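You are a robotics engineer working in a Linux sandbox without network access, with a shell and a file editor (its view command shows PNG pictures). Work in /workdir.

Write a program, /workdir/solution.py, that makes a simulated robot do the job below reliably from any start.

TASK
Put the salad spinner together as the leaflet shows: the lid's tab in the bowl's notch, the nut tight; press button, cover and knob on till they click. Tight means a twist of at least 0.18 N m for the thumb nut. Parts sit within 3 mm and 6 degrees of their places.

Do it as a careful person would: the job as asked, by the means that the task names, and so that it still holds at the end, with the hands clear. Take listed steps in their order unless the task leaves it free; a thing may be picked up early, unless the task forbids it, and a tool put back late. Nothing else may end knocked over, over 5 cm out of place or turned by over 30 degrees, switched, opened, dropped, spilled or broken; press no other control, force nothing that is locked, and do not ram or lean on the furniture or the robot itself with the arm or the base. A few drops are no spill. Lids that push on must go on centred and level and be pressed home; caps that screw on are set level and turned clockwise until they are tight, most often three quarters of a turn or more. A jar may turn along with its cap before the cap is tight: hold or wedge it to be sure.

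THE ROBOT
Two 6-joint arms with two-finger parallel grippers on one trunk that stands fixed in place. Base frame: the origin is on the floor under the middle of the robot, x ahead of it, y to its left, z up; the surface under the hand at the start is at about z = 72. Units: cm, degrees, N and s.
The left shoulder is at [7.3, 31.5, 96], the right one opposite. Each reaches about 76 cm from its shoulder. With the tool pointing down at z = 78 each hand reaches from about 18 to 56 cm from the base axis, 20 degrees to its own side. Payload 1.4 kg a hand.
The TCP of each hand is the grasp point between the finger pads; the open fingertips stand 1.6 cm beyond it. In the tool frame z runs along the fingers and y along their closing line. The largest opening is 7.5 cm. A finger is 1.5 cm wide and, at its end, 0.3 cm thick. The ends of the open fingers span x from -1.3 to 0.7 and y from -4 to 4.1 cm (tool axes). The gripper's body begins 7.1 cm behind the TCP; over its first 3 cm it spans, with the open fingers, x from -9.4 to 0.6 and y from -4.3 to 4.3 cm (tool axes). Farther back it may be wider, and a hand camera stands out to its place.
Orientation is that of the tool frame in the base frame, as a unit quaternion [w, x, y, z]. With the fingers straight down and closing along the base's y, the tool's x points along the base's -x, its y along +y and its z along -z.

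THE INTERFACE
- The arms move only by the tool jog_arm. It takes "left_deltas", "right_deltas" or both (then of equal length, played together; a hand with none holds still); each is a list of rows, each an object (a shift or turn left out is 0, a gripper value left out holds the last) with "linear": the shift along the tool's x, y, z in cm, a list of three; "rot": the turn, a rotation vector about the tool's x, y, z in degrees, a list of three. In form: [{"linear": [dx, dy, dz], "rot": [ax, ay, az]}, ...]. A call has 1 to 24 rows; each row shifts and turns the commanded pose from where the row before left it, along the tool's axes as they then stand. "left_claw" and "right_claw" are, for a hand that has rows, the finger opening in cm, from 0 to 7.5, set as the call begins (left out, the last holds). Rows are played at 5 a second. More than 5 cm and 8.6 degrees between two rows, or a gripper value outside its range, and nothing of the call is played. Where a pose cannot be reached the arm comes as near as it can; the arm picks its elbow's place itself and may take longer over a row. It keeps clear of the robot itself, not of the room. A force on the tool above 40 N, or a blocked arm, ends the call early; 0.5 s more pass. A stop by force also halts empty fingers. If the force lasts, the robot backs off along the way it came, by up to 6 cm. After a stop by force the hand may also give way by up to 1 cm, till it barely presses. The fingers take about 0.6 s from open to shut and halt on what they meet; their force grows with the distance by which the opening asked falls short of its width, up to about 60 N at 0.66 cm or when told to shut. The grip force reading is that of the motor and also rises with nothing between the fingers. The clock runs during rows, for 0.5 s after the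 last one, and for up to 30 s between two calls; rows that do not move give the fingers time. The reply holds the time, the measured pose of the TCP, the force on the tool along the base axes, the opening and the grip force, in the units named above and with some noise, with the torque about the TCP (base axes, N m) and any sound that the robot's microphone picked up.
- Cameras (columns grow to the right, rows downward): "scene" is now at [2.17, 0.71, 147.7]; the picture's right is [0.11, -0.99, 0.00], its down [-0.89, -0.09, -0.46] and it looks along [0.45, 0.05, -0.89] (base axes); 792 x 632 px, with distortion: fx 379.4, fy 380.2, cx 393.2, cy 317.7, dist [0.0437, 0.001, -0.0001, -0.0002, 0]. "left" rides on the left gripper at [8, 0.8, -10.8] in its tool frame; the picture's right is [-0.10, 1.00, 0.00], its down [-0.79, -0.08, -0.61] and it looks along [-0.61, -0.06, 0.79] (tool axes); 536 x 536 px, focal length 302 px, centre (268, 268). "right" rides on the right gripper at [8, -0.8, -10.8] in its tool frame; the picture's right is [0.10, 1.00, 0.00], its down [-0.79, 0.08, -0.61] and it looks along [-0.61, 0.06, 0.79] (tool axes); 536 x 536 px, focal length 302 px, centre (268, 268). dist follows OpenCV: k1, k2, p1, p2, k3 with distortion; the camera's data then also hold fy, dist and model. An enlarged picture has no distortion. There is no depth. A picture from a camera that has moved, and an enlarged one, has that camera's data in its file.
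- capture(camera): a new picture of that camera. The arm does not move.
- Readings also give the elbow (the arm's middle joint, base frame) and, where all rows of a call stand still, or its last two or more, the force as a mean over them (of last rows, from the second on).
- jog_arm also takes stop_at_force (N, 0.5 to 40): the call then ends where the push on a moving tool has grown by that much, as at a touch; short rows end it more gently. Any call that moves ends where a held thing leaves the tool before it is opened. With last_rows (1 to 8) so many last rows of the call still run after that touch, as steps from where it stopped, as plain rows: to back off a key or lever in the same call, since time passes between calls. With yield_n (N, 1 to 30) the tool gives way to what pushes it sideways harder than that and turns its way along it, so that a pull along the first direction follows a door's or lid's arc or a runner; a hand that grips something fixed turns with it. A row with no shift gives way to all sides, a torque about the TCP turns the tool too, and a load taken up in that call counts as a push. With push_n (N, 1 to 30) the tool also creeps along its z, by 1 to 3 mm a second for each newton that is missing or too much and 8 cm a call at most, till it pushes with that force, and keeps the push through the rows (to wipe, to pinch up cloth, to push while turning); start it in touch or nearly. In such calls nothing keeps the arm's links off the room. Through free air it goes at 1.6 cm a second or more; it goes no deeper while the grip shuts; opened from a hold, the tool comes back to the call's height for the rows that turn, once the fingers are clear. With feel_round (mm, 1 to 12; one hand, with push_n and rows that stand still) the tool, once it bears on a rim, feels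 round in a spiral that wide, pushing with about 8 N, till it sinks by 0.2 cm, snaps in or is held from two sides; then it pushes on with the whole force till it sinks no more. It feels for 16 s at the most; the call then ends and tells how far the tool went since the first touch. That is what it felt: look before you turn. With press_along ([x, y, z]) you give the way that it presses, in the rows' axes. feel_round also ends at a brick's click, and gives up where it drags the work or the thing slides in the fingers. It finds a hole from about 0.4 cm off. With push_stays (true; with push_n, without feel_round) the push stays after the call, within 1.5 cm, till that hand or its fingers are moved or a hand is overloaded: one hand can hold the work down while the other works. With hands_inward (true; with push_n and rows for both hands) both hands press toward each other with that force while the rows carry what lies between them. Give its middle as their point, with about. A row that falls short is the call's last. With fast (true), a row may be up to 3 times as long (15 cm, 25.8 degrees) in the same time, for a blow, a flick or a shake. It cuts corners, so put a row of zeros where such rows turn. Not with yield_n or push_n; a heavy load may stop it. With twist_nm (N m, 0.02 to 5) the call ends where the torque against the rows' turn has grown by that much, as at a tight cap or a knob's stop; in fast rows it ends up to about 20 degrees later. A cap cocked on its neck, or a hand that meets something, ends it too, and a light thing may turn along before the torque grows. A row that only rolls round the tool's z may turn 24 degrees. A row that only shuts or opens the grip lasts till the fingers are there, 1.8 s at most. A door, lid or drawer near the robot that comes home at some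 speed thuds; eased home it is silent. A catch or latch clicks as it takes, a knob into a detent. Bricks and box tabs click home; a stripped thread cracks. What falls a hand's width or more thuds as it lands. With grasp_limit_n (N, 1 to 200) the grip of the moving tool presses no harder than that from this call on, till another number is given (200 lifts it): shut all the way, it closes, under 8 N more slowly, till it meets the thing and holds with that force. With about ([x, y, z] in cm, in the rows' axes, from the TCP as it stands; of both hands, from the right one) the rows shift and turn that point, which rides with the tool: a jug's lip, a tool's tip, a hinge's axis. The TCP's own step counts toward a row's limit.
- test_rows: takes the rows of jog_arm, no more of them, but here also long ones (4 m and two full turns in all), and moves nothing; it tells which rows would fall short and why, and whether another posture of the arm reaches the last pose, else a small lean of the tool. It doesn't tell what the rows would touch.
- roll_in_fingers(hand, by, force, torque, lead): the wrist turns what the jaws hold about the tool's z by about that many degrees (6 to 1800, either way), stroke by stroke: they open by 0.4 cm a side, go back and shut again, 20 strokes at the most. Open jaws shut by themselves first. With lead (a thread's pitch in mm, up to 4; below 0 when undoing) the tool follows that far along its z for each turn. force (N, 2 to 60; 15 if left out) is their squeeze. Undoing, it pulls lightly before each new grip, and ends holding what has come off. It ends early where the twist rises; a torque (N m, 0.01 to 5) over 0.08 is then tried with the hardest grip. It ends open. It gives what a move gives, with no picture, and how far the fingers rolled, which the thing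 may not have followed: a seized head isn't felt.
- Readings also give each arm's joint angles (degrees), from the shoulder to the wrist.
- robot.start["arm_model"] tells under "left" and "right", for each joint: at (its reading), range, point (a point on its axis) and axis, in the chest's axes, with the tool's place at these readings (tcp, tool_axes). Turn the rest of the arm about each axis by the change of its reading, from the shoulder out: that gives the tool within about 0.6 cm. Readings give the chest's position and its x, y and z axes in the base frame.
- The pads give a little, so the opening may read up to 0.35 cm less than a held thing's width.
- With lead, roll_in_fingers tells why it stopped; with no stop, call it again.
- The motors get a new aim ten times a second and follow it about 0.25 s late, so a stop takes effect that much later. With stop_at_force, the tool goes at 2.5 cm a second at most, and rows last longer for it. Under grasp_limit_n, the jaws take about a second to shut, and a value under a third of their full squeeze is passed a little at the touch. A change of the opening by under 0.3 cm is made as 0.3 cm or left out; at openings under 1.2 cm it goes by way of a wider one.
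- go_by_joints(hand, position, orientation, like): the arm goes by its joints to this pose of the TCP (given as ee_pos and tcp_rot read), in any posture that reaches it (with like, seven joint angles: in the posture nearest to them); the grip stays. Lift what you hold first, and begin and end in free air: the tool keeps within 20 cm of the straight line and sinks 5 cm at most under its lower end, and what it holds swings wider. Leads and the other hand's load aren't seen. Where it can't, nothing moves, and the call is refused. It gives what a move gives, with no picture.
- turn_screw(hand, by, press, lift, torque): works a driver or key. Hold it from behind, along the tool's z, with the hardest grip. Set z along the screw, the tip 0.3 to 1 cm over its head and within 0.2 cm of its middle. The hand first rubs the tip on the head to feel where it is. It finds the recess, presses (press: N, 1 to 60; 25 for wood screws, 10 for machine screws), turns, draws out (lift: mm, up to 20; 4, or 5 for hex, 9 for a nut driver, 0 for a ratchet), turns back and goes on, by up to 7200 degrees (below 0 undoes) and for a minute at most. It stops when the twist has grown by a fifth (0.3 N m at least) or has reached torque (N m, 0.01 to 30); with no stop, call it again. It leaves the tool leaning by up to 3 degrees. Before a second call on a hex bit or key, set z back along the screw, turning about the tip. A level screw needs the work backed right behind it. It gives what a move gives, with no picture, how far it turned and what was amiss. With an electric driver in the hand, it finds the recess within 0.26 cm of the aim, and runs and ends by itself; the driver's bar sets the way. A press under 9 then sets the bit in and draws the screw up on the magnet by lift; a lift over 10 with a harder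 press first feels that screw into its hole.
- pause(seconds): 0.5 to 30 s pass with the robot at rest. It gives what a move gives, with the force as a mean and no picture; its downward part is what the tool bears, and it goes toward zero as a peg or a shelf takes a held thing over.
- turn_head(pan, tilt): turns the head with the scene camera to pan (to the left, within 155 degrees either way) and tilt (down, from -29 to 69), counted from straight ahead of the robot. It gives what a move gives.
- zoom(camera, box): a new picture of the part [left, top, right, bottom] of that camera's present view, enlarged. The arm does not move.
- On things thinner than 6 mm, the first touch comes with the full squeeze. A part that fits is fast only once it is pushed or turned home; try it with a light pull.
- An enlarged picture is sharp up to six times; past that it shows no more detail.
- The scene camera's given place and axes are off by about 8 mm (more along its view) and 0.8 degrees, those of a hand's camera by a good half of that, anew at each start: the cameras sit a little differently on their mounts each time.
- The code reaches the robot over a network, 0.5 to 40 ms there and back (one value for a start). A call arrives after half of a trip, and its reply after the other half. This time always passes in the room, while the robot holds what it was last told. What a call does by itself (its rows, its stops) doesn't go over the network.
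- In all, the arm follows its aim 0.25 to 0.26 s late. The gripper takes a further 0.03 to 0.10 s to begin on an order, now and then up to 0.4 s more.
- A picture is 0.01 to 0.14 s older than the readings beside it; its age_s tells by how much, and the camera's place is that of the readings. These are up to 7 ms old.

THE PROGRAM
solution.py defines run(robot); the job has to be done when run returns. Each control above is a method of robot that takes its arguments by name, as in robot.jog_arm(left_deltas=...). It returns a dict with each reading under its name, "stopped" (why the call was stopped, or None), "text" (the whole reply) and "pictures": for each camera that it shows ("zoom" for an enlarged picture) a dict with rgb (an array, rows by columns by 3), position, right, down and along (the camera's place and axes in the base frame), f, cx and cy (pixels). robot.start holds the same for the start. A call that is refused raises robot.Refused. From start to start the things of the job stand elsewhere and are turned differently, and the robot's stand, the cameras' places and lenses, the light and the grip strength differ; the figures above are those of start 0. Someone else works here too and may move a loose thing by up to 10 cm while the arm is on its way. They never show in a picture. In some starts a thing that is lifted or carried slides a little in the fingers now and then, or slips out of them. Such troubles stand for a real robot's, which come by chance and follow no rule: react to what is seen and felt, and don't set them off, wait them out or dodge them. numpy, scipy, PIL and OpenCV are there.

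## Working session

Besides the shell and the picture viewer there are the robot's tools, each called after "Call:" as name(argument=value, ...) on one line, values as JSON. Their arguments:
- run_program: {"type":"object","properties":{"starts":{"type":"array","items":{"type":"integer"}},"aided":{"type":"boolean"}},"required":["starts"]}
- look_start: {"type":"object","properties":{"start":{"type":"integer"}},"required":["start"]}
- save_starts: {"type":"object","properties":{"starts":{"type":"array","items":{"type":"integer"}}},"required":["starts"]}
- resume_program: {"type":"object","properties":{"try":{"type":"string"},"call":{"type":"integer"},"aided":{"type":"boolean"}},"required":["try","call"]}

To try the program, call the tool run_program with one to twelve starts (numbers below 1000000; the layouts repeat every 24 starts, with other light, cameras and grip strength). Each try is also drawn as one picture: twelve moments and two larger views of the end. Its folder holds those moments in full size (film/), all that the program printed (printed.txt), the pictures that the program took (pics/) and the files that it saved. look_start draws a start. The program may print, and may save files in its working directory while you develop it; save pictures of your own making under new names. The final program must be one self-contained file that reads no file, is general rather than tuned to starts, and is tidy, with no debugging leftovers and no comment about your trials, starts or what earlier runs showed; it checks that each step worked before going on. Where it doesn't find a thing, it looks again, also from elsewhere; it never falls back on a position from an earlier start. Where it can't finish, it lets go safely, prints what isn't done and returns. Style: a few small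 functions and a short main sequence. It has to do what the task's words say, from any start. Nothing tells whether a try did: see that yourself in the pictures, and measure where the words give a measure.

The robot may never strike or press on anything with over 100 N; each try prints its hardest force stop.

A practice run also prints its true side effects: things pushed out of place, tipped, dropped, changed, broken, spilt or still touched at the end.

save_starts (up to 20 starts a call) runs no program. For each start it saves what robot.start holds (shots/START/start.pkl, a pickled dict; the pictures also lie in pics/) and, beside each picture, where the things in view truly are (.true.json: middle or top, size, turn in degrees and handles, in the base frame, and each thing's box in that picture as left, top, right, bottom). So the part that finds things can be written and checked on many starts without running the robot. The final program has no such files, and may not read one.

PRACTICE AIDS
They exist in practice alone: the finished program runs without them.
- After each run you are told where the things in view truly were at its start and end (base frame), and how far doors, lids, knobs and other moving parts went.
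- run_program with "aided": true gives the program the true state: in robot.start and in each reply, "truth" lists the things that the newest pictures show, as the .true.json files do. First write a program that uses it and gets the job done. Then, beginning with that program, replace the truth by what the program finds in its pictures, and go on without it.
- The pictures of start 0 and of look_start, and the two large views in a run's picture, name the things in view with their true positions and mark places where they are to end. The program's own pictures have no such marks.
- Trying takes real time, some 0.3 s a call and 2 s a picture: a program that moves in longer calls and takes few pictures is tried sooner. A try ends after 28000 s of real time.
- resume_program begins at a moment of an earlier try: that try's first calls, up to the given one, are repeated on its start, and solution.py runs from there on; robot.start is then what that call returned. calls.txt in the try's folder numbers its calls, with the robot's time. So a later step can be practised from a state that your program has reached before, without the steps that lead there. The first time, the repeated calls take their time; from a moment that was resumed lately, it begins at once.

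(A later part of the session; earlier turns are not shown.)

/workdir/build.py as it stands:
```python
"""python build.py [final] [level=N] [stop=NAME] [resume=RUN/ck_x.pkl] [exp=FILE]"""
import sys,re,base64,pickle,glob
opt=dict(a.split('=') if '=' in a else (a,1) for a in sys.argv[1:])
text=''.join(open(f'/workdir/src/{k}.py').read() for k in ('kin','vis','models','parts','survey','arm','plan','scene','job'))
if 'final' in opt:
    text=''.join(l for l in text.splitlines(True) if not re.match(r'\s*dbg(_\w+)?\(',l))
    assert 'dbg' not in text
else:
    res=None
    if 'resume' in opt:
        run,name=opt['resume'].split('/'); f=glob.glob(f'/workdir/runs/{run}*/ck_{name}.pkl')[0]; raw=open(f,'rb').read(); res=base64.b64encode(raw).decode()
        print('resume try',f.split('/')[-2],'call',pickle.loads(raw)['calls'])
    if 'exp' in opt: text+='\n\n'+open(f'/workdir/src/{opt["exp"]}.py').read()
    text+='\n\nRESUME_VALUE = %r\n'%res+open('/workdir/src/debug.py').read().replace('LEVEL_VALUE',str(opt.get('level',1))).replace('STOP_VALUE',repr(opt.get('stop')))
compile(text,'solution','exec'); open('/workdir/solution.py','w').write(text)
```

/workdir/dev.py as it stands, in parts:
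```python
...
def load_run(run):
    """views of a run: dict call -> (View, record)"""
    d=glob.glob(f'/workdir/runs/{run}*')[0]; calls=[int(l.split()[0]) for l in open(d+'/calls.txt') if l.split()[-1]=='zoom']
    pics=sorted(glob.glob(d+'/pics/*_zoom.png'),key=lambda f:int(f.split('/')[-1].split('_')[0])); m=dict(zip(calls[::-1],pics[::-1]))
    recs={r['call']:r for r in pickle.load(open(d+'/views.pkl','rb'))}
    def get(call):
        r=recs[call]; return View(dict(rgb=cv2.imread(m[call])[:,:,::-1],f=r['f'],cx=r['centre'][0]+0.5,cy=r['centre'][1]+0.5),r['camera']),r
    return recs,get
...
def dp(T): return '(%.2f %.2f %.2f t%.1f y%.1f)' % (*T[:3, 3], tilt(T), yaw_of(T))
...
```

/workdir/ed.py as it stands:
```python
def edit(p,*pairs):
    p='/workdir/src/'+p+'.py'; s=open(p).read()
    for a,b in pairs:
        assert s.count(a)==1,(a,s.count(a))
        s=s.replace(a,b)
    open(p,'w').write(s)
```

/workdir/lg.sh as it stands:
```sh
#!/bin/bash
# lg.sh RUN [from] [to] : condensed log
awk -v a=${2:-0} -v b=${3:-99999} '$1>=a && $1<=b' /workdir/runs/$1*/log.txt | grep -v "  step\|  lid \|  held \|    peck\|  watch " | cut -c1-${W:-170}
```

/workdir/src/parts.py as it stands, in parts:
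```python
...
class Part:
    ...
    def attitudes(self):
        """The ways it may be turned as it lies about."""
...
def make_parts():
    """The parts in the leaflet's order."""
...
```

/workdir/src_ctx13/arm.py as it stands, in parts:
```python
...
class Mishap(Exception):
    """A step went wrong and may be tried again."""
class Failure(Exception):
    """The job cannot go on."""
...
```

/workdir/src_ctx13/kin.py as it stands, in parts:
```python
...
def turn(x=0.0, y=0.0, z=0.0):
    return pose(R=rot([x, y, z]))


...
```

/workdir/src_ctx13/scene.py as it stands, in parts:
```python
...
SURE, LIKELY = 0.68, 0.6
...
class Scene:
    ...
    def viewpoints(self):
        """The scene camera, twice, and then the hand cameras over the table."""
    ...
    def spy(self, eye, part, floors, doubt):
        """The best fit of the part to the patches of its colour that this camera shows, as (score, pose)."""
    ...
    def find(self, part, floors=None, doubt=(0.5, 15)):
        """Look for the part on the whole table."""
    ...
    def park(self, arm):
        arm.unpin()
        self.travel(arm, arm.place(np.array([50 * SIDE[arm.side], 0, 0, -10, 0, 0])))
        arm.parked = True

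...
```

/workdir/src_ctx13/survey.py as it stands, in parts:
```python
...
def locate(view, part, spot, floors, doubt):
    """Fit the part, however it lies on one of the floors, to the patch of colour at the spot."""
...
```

```bash
cd /workdir && cat an68.py && python an68.py 2>&1 | tail -60; cat src/arm.py
```

```text
import glob,re,collections,numpy as np
np.set_printoptions(precision=2,suppress=True,linewidth=200)
S=collections.defaultdict(list); R=collections.defaultdict(list); odd=[]
for f in sorted(glob.glob('runs/05[48]_start*/log.txt')+glob.glob('runs/06*_start*/log.txt')):
    k=0; seq=[]
    for l in open(f):
        if '063_start156' in f and int(l.split()[0])>640: break
        m=re.match(r'\s*(\d+)\s+\d+\s+refind (.*?) (\d\.\d\d) ',l)
        if m: R[m[2]].append(float(m[3])); k=0
        m=re.match(r'\s*(\d+)\s+\d+\s+sight (.*?) (\d\.\d\d) \(.*\) \[(.*)\]',l)
        if m:
            v=np.array(m[4].split(),float); S[m[2],k].append((float(m[3]),np.linalg.norm(v[:3]),np.linalg.norm(v[3:])))
            if float(m[3])<0.64 or k and np.linalg.norm(v[3:])>5: odd.append('%s %s %s k%d %s %s'%(f[5:17],m[1],m[2],k,m[3],v))
            k+=1
for n,v in R.items():
    v=np.array(v); print('refind',n,len(v),'n<.6:',(v<.6).sum(),'.6-.68:',((v>=.6)&(v<.68)).sum(),np.percentile(v,[5,25,50]))
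for (n,k),v in sorted(S.items()):
    v=np.array(v); print(n,k,len(v),'score',np.percentile(v[:,0],[0,5,50]),'shift',np.percentile(v[:,1],[95,100]),'turn',np.percentile(v[:,2],[95,100]))
print('\n'.join(odd))
crank 0 95 score [0.14 0.8  0.89] shift [1.17 4.35] turn [2.74 5.05]
crank 1 94 score [0.09 0.81 0.88] shift [0.28 1.01] turn [0.51 6.78]
crank 2 93 score [0.72 0.79 0.86] shift [0.24 0.3 ] turn [0.48 1.13]
drive plate 0 62 score [0.19 0.69 0.77] shift [1.1  2.86] turn [ 2.89 43.94]
drive plate 1 60 score [0.61 0.72 0.78] shift [0.33 0.39] turn [0.44 1.07]
drive plate 2 60 score [0.68 0.74 0.79] shift [0.28 0.36] turn [ 0.44 44.95]
knob 0 121 score [0.64 0.81 0.88] shift [1.14 6.14] turn [ 2.53 20.79]
knob 1 121 score [0.28 0.82 0.88] shift [0.39 1.42] turn [0.98 2.74]
knob 2 120 score [0.69 0.73 0.88] shift [0.29 0.7 ] turn [0.81 1.36]
large gear 0 63 score [0.69 0.74 0.8 ] shift [1.23 1.47] turn [ 2.21 14.75]
large gear 1 63 score [0.7  0.75 0.81] shift [0.34 0.39] turn [0.33 0.46]
large gear 2 63 score [0.72 0.74 0.8 ] shift [0.23 0.27] turn [0.42 0.76]
lid 0 61 score [0.72 0.74 0.8 ] shift [0.77 3.22] turn [1.65 2.43]
lid 1 61 score [0.72 0.77 0.82] shift [0.27 0.38] turn [0.37 1.27]
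lid 2 61 score [0.69 0.75 0.81] shift [0.27 0.33] turn [0.41 0.52]
nut 0 74 score [0.69 0.74 0.81] shift [1.26 1.46] turn [1.99 2.52]
nut 1 74 score [0.03 0.67 0.78] shift [0.32 0.36] turn [0.78 4.38]
nut 2 73 score [0.52 0.59 0.77] shift [0.23 0.34] turn [0.5 0.6]
small gear 0 75 score [0.65 0.75 0.81] shift [1.11 1.38] turn [2.37 3.02]
small gear 1 75 score [0.06 0.77 0.84] shift [0.32 2.12] turn [0.38 4.09]
small gear 2 74 score [0.71 0.78 0.83] shift [0.34 0.47] turn [0.48 0.72]
054_start43/ 372 bush k1 0.62 [-0.06  0.18 -0.07  0.16  1.51  0.05]
054_start43/ 375 bush k2 0.63 [ 0.19 -0.18  0.   -0.1  -0.11  0.01]
054_start43/ 578 bush k1 0.60 [-0.11 -0.24  0.08 -0.08 -0.12  0.  ]
054_start47/ 690 nut k2 0.62 [ 0.12  0.06  0.04  0.2  -0.27  0.  ]
054_start58/ 421 button k0 0.06 [-0.62 -3.88 -0.68  1.25  0.06 -0.  ]
054_start58/ 832 nut k2 0.62 [ 0.05  0.    0.03  0.23  0.02 -0.01]
054_start62/ 75 basket k1 0.25 [-0.54  1.04 -0.96  1.89  1.65 -0.04]
054_start62/ 254 bush k2 0.48 [-0.02 -0.01  0.04 -0.22  0.02  0.  ]
054_start79/ 296 bush k0 0.61 [ 0.16  0.15  0.07 -0.28  0.55  0.07]
058_start105 239 bush k1 0.14 [ 0.16  0.56  0.65  0.37 -1.8  -0.02]
058_start107 134 drive plate k2 0.76 [ -0.07  -0.11   0.02  -0.21  -0.74 -44.94]
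058_start108 127 drive plate k1 0.61 [-0.1  -0.14  0.02 -0.17 -0.01 -0.2 ]
058_start115 649 crank k1 0.09 [ 0.62  0.26  0.76 -2.45 -4.75 -4.17]
058_start115 719 nut k2 0.58 [ 0.04  0.02  0.07 -0.32 -0.   -0.17]
058_start116 364 bush k0 0.63 [-0.06 -0.02 -0.17  0.05 -0.07 -0.01]
058_start116 368 bush k1 0.60 [-0.05  0.23  0.11  0.34 -0.03  0.01]
058_start116 371 bush k2 0.62 [-0.01 -0.08 -0.22  0.1   0.27  0.06]
058_start116 844 cover k2 0.64 [  0.26  -0.     0.05   2.38  -0.3  179.89]
058_start43/ 713 nut k2 0.59 [ 0.06  0.02  0.   -0.3   0.29 -0.17]
058_start43/ 740 nut k1 0.62 [ 0.05  0.05  0.09  0.03 -0.13  0.14]
060_start134 261 bush k2 0.61 [-0.1   0.02  0.   -0.18  0.13  0.  ]
060_start138 270 bush k0 0.16 [ 1.34  0.32  1.95  3.14 -3.51  0.04]
060_start139 615 crank k0 0.14 [ 3.41 -2.7   0.15 -1.73 -0.33 -1.44]
060_start140 332 bush k0 0.57 [ 0.29 -0.24  0.37  1.08 -0.61  0.2 ]
060_start140 336 bush k1 0.51 [ 0.01 -0.19 -0.26 -0.13  0.04 -0.02]
060_start140 339 bush k2 0.55 [-0.1   0.05 -0.06 -0.1  -0.06 -0.01]
060_start140 748 nut k2 0.58 [ 0.05  0.09  0.04 -0.16  0.06 -0.09]
060_start141 73 basket k1 0.22 [-0.48  0.55 -1.05  0.85  0.91  0.  ]
061_start142 622 nut k2 0.52 [-0.01  0.08  0.01  0.02  0.08  0.01]
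061_start143 1156 knob k1 0.28 [ 0.05  0.05  0.12  0.21 -0.1   2.73]
061_start149 127 drive plate k0 0.61 [ 0.57  0.36  0.1  -1.87  1.4   3.32]
061_start149 678 nut k1 0.03 [ 0.06  0.03  0.33 -0.85  4.29 -0.13]
061_start150 278 small gear k1 0.06 [ 0.74  0.6  -1.89  2.14  0.6  -3.43]
061_start151 637 nut k2 0.63 [ 0.03 -0.01 -0.03 -0.02 -0.06 -0.01]
063_start160 76 basket k1 0.19 [-0.24  0.07 -1.04 -0.62  0.15 -0.  ]
063_start162 127 drive plate k0 0.19 [ 1.95  2.07  0.3   1.08 -2.91 -3.07]
063_start164 72 basket k0 0.57 [ 0.04  0.15 -0.61 -0.91  1.96 -0.  ]
063_start164 76 basket k1 0.48 [-0.16 -0.14  0.21 -0.41  0.38  0.01]
063_start164 705 nut k2 0.57 [ 0.09  0.    0.08 -0.44 -0.05 -0.22]


# ---------------------------------------------------------------- cameras and arms

class Mishap(Exception):
    """A step went wrong and may be tried again."""


class Failure(Exception):
    """The job cannot go on."""


class Camera:
    def __init__(self, robot, name, picture):
        self.robot, self.name = robot, name
        self.f, self.centre = picture['f'], np.array([picture['cx'], picture['cy']])
        self.size = np.array(picture['rgb'].shape[1::-1])

    def look(self, place, points, margin):
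        """The view from this pose, enlarged on the points with a margin in cm."""
        points = np.reshape(apply(inv(place), points), (-1, 3))
        depth = np.maximum(points[:, 2:], 3)
        uv, pad = points[:, :2] / depth * self.f + self.centre, margin * self.f / depth
        low, high = np.clip((uv - pad).min(0), 0, self.size), np.clip((uv + pad).max(0), 0, self.size)
        half = self.size * np.clip(((high - low) / self.size).max(), 1 / 6, 0.99) / 2
        middle = np.clip((low + high) / 2, half, self.size - half)
        box = [int(round(v)) for v in np.r_[middle - half, middle + half]]
        return View(self.robot.zoom(camera=self.name, box=box)['pictures']['zoom'], place)


class Head:
    """The scene camera, turned to the table once and for all. Its frame, made level, is the world's."""

    def __init__(self, robot):
        robot.turn_head(pan=0, tilt=57)
        picture = robot.capture(camera='scene')['pictures']['scene']
        self.camera, self.pose = Camera(robot, 'scene', picture), camera_pose(picture)

    def look(self, points, margin):
        return self.camera.look(self.pose, points, margin)


class Arm:
    """One arm. It learns how its joints' readings are off, and by how much friction leaves them behind their aims.

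    offsets, shim: the lasting and the local correction of its readings; lens: its camera's pose in the tool frame;
    load, held: the part in its fingers, and that part's pose in the tool frame."""
    JERK = np.array([0.25, 0.15, 0.3, 0.15, 0.12, 0.12])
    DOUBT = np.diag(np.square([1.5, 1.0, 1.5, 3.0, 2.5, 2.0, 1.5, 1.5, 0.6]))
    STIFFNESS = np.array([80.0, 80.0, 80.0, 10.0, 10.0, 10.0])
    SUBSETS = [np.array([(k >> j) & 1 for j in range(6)], bool) for k in range(1, 64)]

    def __init__(self, robot, side):
        self.robot, self.side, self.name = robot, side, side + ' arm'
        self.camera = Camera(robot, side, robot.start['pictures'][side])
        self.offsets, self.doubt, self.shim, self.learnt = np.zeros(9), self.DOUBT, np.eye(4), np.zeros((2, 6))
        self.move, self.load, self.held, self.clarity, self.clicked = None, None, None, 0.0, False
        self.shut = self.parked = False
        self.read(robot.start)
        self.aim = self.pose
        self.lens = inv(self.pose) @ camera_pose(robot.start['pictures'][side])

    # ------------------------------------------------------------ where it is

    def place(self, q):
        return self.shim @ pose(self.offsets[6:]) @ forward(self.side, q + self.offsets[:6])

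    def joints(self, T):
        return inverse(self.side, pose(-self.offsets[6:]) @ inv(self.shim) @ T) - self.offsets[:6]

    def within(self, T, elbow):
        """The pose, drawn in toward the shoulder till the elbow is bent this far."""
        inward = unit(np.r_[[6, 30 * SIDE[self.side]] - T[:2, 3], 0])
        poses = np.array([pose(way * inward) @ T for way in np.arange(0, 20, 0.5)])
        return poses[np.argmax(self.joints(poses)[:, 2] >= elbow)]

    def radial(self):
        """Turns the arm's axes (outward, sideways, up) into those of the base."""
        return rot([0, 0, self.q[0]])

    def jacobian(self, point=(0, 0, 0), q=None):
        """Shift of a tool point, and turn, per degree of each joint, in the arm's axes."""
        q = self.q if q is None else q
        slopes = np.array([twist(self.place(q), self.place(q + 0.1 * e), point) * 10 for e in np.eye(6)])
        return (slopes.reshape(6, 2, 3) @ rot([0, 0, q[0]])).reshape(6, 6).T

    def error(self, target, point=(0, 0, 0)):
        """The way to the target for a tool point, in the arm's axes."""
        return (twist(self.pose, target, point).reshape(2, 3) @ self.radial()).ravel()

    def read(self, reply):
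        """The joint angles are rounded; the reading of the tool's position refines them."""
        a, s = reply[self.side + '_joint angles'], SIDE[self.side]
        q = np.array([-s * a[0], a[1], a[3] - 90, a[4] - 90, s * (a[5] - 90), s * a[6]])
        p = forward(self.side, q)[:3, 3]
        J = np.array([forward(self.side, q + 0.1 * e)[:3, 3] - p for e in np.eye(6)]).T * 10
        self.q = q + J.T @ np.linalg.solve(J @ J.T + 0.1 * np.eye(3), reply[self.side + '_ee_pos'] - p)
        self.pose = self.place(self.q)
        self.opening, self.torque = reply[self.side + '_grip_width'], reply[self.side + '_moment'][2]
        self.clicked |= 'snap' in reply.get('heard', '')

    def learn(self, seen, known):
        """Correct the offsets from a thing of known pose as the hand camera shows it, but for its turn."""
        relative = inv(self.pose) @ seen
        self.unpin()
        seen = self.pose @ relative
        J = np.c_[np.kron(np.eye(2), self.radial()) @ self.jacobian(relative[:3, 3]), np.eye(6)[:, :3]][:5]
        error = np.r_[known[:3, 3] - seen[:3, 3], np.degrees(np.cross(seen[:3, 2], known[:3, 2]))[:2]]
        self.doubt = self.doubt + np.diag(np.square([0.15] * 6 + [0.05] * 3))
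        gain = self.doubt @ J.T @ np.linalg.inv(J @ self.doubt @ J.T + np.diag(np.square([0.1, 0.1, 0.1, 0.2, 0.2])))
        self.offsets += gain @ error
        self.doubt -= gain @ J @ self.doubt
        self.pose = self.place(self.q)
        self.pin(self.pose @ relative, known @ turn(z=yaw_of(inv(known) @ self.pose @ relative)))
        dbg('   learn', self.side, 'error', error, 'offsets', self.offsets)

    def pin(self, seen, known):
        """Shift the arm's idea of its pose so that, hereabouts, what it sees agrees with what is known."""
        self.shim = known @ inv(seen) @ self.shim
        self.pose = self.place(self.q)

    def unpin(self):
        self.pin(self.shim, np.eye(4))

    def look(self, points, margin):
        return self.camera.look(self.pose @ self.lens, points, margin)

    def blocker(self, margin=0.08):
        return Hand(self.opening, margin), self.pose

    # ------------------------------------------------------------ orders to the motors

    def finish(self, reply):
        self.read(reply)
        self.parked = False
        dbg_reply(self, reply)
        if reply['stopped']:
            self.aim = forward(self.side, self.q)
            raise Mishap('the %s %s' % (self.name, reply['stopped']))

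    def send(self, q):
        """Aim the joints at these angles in one hop."""
        q, s = np.clip(q, LOW, HIGH), SIDE[self.side]
        T = forward(self.side, q)
        quaternion = np.roll(Rotation.from_matrix(T[:3, :3]).as_quat(), 1)
        posture = np.array([-s * q[0], q[1], 0, q[2] + 90, q[3] + 90, s * q[4] + 90, s * q[5]])
        try:
            reply = self.robot.go_by_joints(hand=self.side, position=T[:3, 3].tolist(),
                                            orientation=quaternion.tolist(), like=posture.tolist())
        except self.robot.Refused:
            dbg('   REFUSED', q)
            return self.play([q])
        self.aim = T
        self.finish(reply)

    def play(self, aims, **stops):
        """Pass smoothly through the joint aims."""
        rows = []
        for q in aims:
            T = forward(self.side, q)
            step = inv(self.aim) @ T
            shift, spin = step[:3, 3], rotvec(step)
            n = int(max(np.linalg.norm(shift) / 4.5, np.linalg.norm(spin) / 8)) + 1
            for k in range(n):
                rows.append({'linear': (rot(-spin * k / n) @ shift / n).tolist(), 'rot': (spin / n).tolist()})
            self.aim = T
        for k in range(0, len(rows), 24):
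            self.finish(self.robot.jog_arm(**{self.side + '_deltas': rows[k:k + 24]}, **stops))

    def grip(self, opening, force=40):
        rows = [{'linear': [0, 0, 0]}] * (4 if opening else 7)
        orders = {self.side + '_deltas': rows, self.side + '_claw': float(min(opening, 7.5))}
        self.shut = not opening
        self.finish(self.robot.jog_arm(grasp_limit_n=force, **orders))

    # ------------------------------------------------------------ moving against friction

    def lags(self, q=None):
        """How far rising and falling joints stay behind their aims."""
        shoulder = max((self.q if q is None else q)[1], 0)
        return self.learnt + [[0.3, 0.55 + 0.02 * shoulder, 0.85, 1.1, 0.9, 0.8],
                              [-0.3, -0.95 - 0.027 * shoulder, -1.15, -1.15, -0.9, -0.8]]

    def lead(self, motion, q=None):
        """The lag to expect in joints that move by this much; a joint at rest is aimed at mid-play."""
        rising, falling = self.lags(q)
        return (rising + falling) / 2 + np.clip(motion / 0.03, -1, 1) * (rising - falling) / 2

    def note_lag(self, aim, motion, went):
        """Learn from where the joints came to rest: one that did not stir needs more."""
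        stuck = went * np.sign(motion) < 0.04
        for way, known, learnt in zip((1, -1), self.lags(), self.learnt):
            excess = aim - self.q - known
            change = np.where(stuck, way * np.clip(way * excess + 0.06, 0.06, 0.3), np.clip(0.5 * excess, -0.6, 0.6))
            learnt += change * (way * motion > 0.02)
        self.learnt = np.clip(self.learnt, -1.5, 1.5)

    def relax(self):
        self.send(self.q + self.lead(np.zeros(6)))

    def step(self, motion, free=True):
        """Move the joints by a little. Their lag is learnt only in free air."""
        before, aim = self.q, self.q + motion + self.lead(motion)
        self.send(aim)
        if free:
            self.note_lag(aim, motion, self.q - before)
        dbg('      step', motion, 'went', self.q - before, 'lag', aim - self.q, level=2)

    def nudge(self, target, tolerance, point=(0, 0, 0), free=True):
        """One step toward the target by the steadiest joints that will do. Gives whether any was worth while."""
        error, J = self.error(target, point) / tolerance, self.jacobian(point) / np.reshape(tolerance, (6, 1))
        choices = []
        for use in self.SUBSETS:
            motion = np.zeros(6)
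            motion[use] = np.linalg.solve(J[:, use].T @ J[:, use] + 0.02 * np.eye(use.sum()), J[:, use].T @ error)
            if not use[2] or self.q[2] + motion[2] > min(self.q[2], -58):
                choices.append((np.sum((J @ motion - error) ** 2) + np.sum((J * self.JERK * use) ** 2), motion))
        cost, motion = min(choices, key=first)
        if cost < error @ error - 0.3:
            self.step(motion, free)
        return cost < error @ error - 0.3

    def settle(self, target, tolerance, point=(0, 0, 0), tries=6):
        """Bring a tool point within the tolerance (arm's axes) of the target."""
        for _ in range(tries):
            if np.any(np.abs(self.error(target, point)) > tolerance):
                self.nudge(target, tolerance, point)

    def slide(self, target, point=(0, 0, 0), free=True):
        """To the target along a straight line, piece by piece."""
        start, way = self.pose, twist(self.pose, target, point)
        n = int(np.linalg.norm(way[:3]) / 1.5) + 1
        for k in range(1, n + 1):
            self.nudge(nudged(start, way * k / n, apply(start, point)), (0.1, 0.1, 0.2, 1.5, 1.5, 1.5), point, free)

    def touch_down(self, target):
        """Straight down toward the target, till something bears the load."""
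        reach = 0.6
        while reach < 1.3 and self.pose[2, 3] > target[2, 3]:
            height = self.pose[2, 3]
            self.nudge(rise(height - reach - target[2, 3]) @ target, (0.2, 0.2, 0.1, 2, 2, 2), free=False)
            reach = 0.6 if height - self.pose[2, 3] > 0.25 else reach + 0.4

    def lifted(self, q, point, height, outward=0.0):
        """The joint angles that raise a tool point by the shoulder and the wrist's pitch alone."""
        goal = apply(self.place(q), point) + rot([0, 0, q[0]]) @ [outward, 0, height]
        for _ in range(3):
            way = (goal - apply(self.place(q), point)) @ rot([0, 0, q[0]])
            q = q + np.eye(6)[:, [1, 3]] @ np.linalg.solve(self.jacobian(point, q)[np.ix_([0, 2], [1, 3])], way[[0, 2]])
        return q

    def peck(self, gap, depth, point):
        """Down by the shoulder alone, whose arc is sure. If held up past the gap, sweep outward."""
        start, aim = apply(self.pose, point)[2], self.q + self.lead(np.eye(6)[1])
        rising, falling = self.lags()
        aim[1] += 0.5 * gap
        for _ in range(7):
            aim[1] += 0.3
            self.send(aim)
            sunk = start - apply(self.pose, point)[2]
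            dbg('      peck', sunk, 'lag', aim - self.q, level=2)
            if sunk > depth:
                break
            if sunk > gap - 0.15 and aim[1] - self.q[1] > rising[1] + 0.45:
                aim[3] = min(aim[3], self.q[3] + falling[3]) - 0.25

    def let_go(self, spread):
        """Open the fingers by this much and draw them off upward."""
        self.relax()
        self.grip(self.opening + spread)
        self.held = self.load = None
        self.slide(rise(2.5) @ self.pose, free=False)

    def bearing(self, q, force, point, motion=None):
        """The aim so far past these joint angles that a tool point bears down with the force."""
        torques = -self.jacobian(point, q)[2] * np.degrees(0.01) * force
        lead = self.lead(torques * [0, 1, 1, 1, 0, 0] if motion is None else motion, q)
        return q + lead + np.degrees(torques / self.STIFFNESS)

    def screw(self, path, torque, helper):
        """Follow the path, bearing down lightly: smoothly till the twist grows, then step by step up to the torque.

        A stop slackens both arms, so the helping one gets its aim anew. Gives whether the torque was reached."""
        aims = [self.bearing(q, 6, TIP, motion / 10) for q, motion in zip(path, np.gradient(path, axis=0))]
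        self.send(aims[0])
        try:
            self.play(aims[1:], twist_nm=0.15)
        except Mishap:
            helper.send(inverse(helper.side, helper.aim))
            for aim in aims[np.abs(path - self.q)[:, 5].argmin():]:
                self.send(aim)
                dbg('     turn', self.q[5], self.opening, 'M', self.torque)
                if self.torque > torque:
                    break
        return self.torque > torque

    def arc(self, centre):
        """The joint angles that take the leaning right hand clockwise about its fingertips, in small even steps."""
        path = self.joints(np.array([hand_pose(centre, a, 45) @ pose(-TIP) for a in np.arange(90, -12, -0.5)]))
        path = path[((path > STEADY + 10) & (path < HIGH - 10)).all(1)]
        if len(path) < 40:
            raise Mishap('it is out of reach')
        length = np.cumsum(np.abs(np.diff(path, axis=0, prepend=path[:1]) / [4, 4, 2.4, 4, 4, 4]).max(1))
        return path[np.unique(length.astype(int), return_index=True)[1]]

    def go(self, *targets):
        """Through the poses in turn, by joint steps of some 3 cm."""
        q, aims, motion = self.q, [], np.zeros(6)
        short = twist(self.place(np.clip(self.joints(targets[-1]), LOW, HIGH)), targets[-1])
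        if np.linalg.norm(short[:3]) > 4 or np.linalg.norm(short[3:]) > 20:
            raise Mishap('the %s cannot reach there' % self.name)
        for T in targets:
            goal = np.clip(self.joints(T), LOW, HIGH)
            way = twist(self.place(q), self.place(goal))
            length = max(np.linalg.norm(way[:3]), np.linalg.norm(way[3:]) / 2.2)
            if length > 0.05:
                n, motion = int(length / 3) + 2, goal - q
                shares = (1 - np.cos(np.arange(1, n + 1) * np.pi / n)) / 4 + np.arange(1, n + 1) / n / 2
                aims += [q + motion * share + self.lead(motion, q + motion * share) for share in shares]
                q = goal
        if aims:
            self.play(aims[:-1])
            self.send(aims[-1])
            self.learnt = self.learnt * 0.5
            motion = motion * (np.abs(motion) > 1.5)
            self.note_lag(aims[-1], motion, motion)
```

```bash
cd /workdir && cp -r src src_ctx14 && python - <<'EOF'
from ed import edit
edit('parts',("""        lying = [turn(z=a) @ turn(y=angle) @ turn(z=spin) for angle in self.lying
                 for a in range(0, 360, 30) for spin in (spins if self.period < 360 else (0, 90, 180, 270))]
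""","""        step, rolls = (30, spins) if self.period < 360 else (10, (0, 90, 180, 270))
        lying = [turn(z=a) @ turn(y=angle) @ turn(z=roll) for angle in self.lying
                 for a in range(0, 360, step) for roll in rolls]
"""))
edit('scene',("""    def find(self, part, floors=None, doubt=(0.5, 15)):
        \"\"\"Look for the part on the whole table.\"\"\"
        for eye in self.viewpoints():
            score, T = self.spy(eye, part, floors, doubt)
            if score > LIKELY:
                part.pose = T
                if eye is not self.head:
                    self.park(eye)
                return
        raise Failure('the %s is nowhere to be seen' % part.name)
""","""    def find(self, part, floors=None, doubt=(0.5, 15), enough=LIKELY):
        \"\"\"Look for the part on the whole table, from one place after another till a fit is good enough.\"\"\"
        best = (0.0, None)
        for eye in self.viewpoints():
            best = max(best, self.spy(eye, part, floors, doubt), key=first)
            if best[0] > enough:
                break
        if eye is not self.head:
            self.park(eye)
        if best[0] <= LIKELY:
            raise Failure('the %s is nowhere to be seen' % part.name)
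        part.pose = best[1]
"""),("""        else:
            self.find(part)

    def survey""","""        else:
            self.find(part, enough=SURE)

    def survey"""))
edit('job',("""    if score < 0.5:
        raise Mishap('it is not where it was')""","""    if score < 0.45:
        raise Mishap('it is not where it was')"""),
("part.pose)[3:]) > 25:","part.pose)[3:]) > 10 * slack:"))
EOF
python build.py && python an68.py | grep refind
cat > an69.py <<'EOF'
from dev import *
import time
parts=make_parts(); part=parts['crank']
recs,get=load_run('063_start156')
view,r=get(648); spot=np.array([44.1,-46.2,73.2])
t=time.time(); s,T=locate(view,part,spot,(72.4,),(0.5,15)); print(s,dp(T),time.time()-t,len(part.attitudes()))
EOF
python an69.py; W=160 ./lg.sh 063_start156 640 670
```

```text
refind basket 64 n<.6: 3 .6-.68: 0 [0.87 0.89 0.9 ]
refind drive plate 62 n<.6: 1 .6-.68: 0 [0.76 0.79 0.8 ]
refind lid 61 n<.6: 1 .6-.68: 0 [0.8  0.84 0.86]
refind bush 97 n<.6: 3 .6-.68: 0 [0.79 0.89 0.92]
refind small gear 75 n<.6: 5 .6-.68: 2 [0.29 0.76 0.78]
refind large gear 63 n<.6: 0 .6-.68: 0 [0.77 0.79 0.8 ]
refind button 66 n<.6: 4 .6-.68: 1 [0.58 0.91 0.95]
refind cover 88 n<.6: 0 .6-.68: 0 [0.84 0.91 0.94]
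refind crank 95 n<.6: 3 .6-.68: 0 [0.8  0.85 0.88]
refind nut 74 n<.6: 2 .6-.68: 0 [0.79 0.89 0.91]
refind knob 124 n<.6: 4 .6-.68: 0 [0.81 0.87 0.9 ]
0.8882446417586802 (42.09 -44.90 74.28 t89.6 y68.5) 1.3132433891296387 480
 643  733   track lid 0.79 [-0.   -0.   -0.   -0.18  0.    0.  ]
 644  733   refind crank 0.41 (42.28 -44.44 73.96 t2.0 y75.3)
 646  733   find crank [ 34.2 -59.7  73.2] 0.65 (31.58 -64.11 71.01 t89.9 y74.3)
 647  733   find crank [ 43.5 -62.1  73.2] 0.41 (46.92 -59.28 76.88 t157.5 y-61.0)
 648  733   find crank [ 44.1 -46.2  73.2] 0.56 (41.93 -44.72 74.62 t30.1 y54.1)
 649  733   find crank [49.5  4.5 73.2] 0.39 (47.27 4.09 74.98 t17.3 y-41.0)
 649  733   swivel False 0 0 (54.77 7.01 82.32 t0.0 y-89.8)
 650  733   plan crank right to (37.10 -0.05 73.39 t25.0 y-180.0) cost 8.78 q [-33.04  53.67  -3.4  -44.49 -16.64  22.65] [  40.42   33.03   43.1  -116.15   35.
 654  749   sight crank 0.66 (30.21 -61.75 75.50 t81.9 y84.1) [-0.06 -0.31  1.11  4.17 -8.26  5.57]
 658  754   sight crank 0.57 (30.92 -63.23 74.46 t71.3 y84.0) [  0.71  -1.49  -1.04  -0.65 -10.62   0.39]
 664  759   sight crank 0.51 (30.94 -63.34 73.95 t62.2 y89.2) [ 0.02 -0.11 -0.51  4.7  -9.06  2.08]
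 668  763   at grip [ 0.15 -0.1   0.03  1.82 -1.95 -0.02]
 670  766   gripped 0.00 want 0.80 [ 0.14 -0.11  0.01  1.81 -1.91 -0.04]
 670  766   MISHAP crank the fingers missed it
```

```bash
cd /workdir && python lint.py | tail -5
```

```text
long 2022 151 parts={n: dict(pose=p.pose, placed=p.placed, fast=p.fast, ti
long 2023 124 move=move and (move.arm.load.name, move.arm.side, move.grip,
long 2040 121 start['pictures'] = {k: {**v, 'rgb': np.zeros(v['rgb'], np.u
long 2075 122 print('real time %.0f s, cpu %.0f s, calls %d' % (time.time(
2079 lines
```

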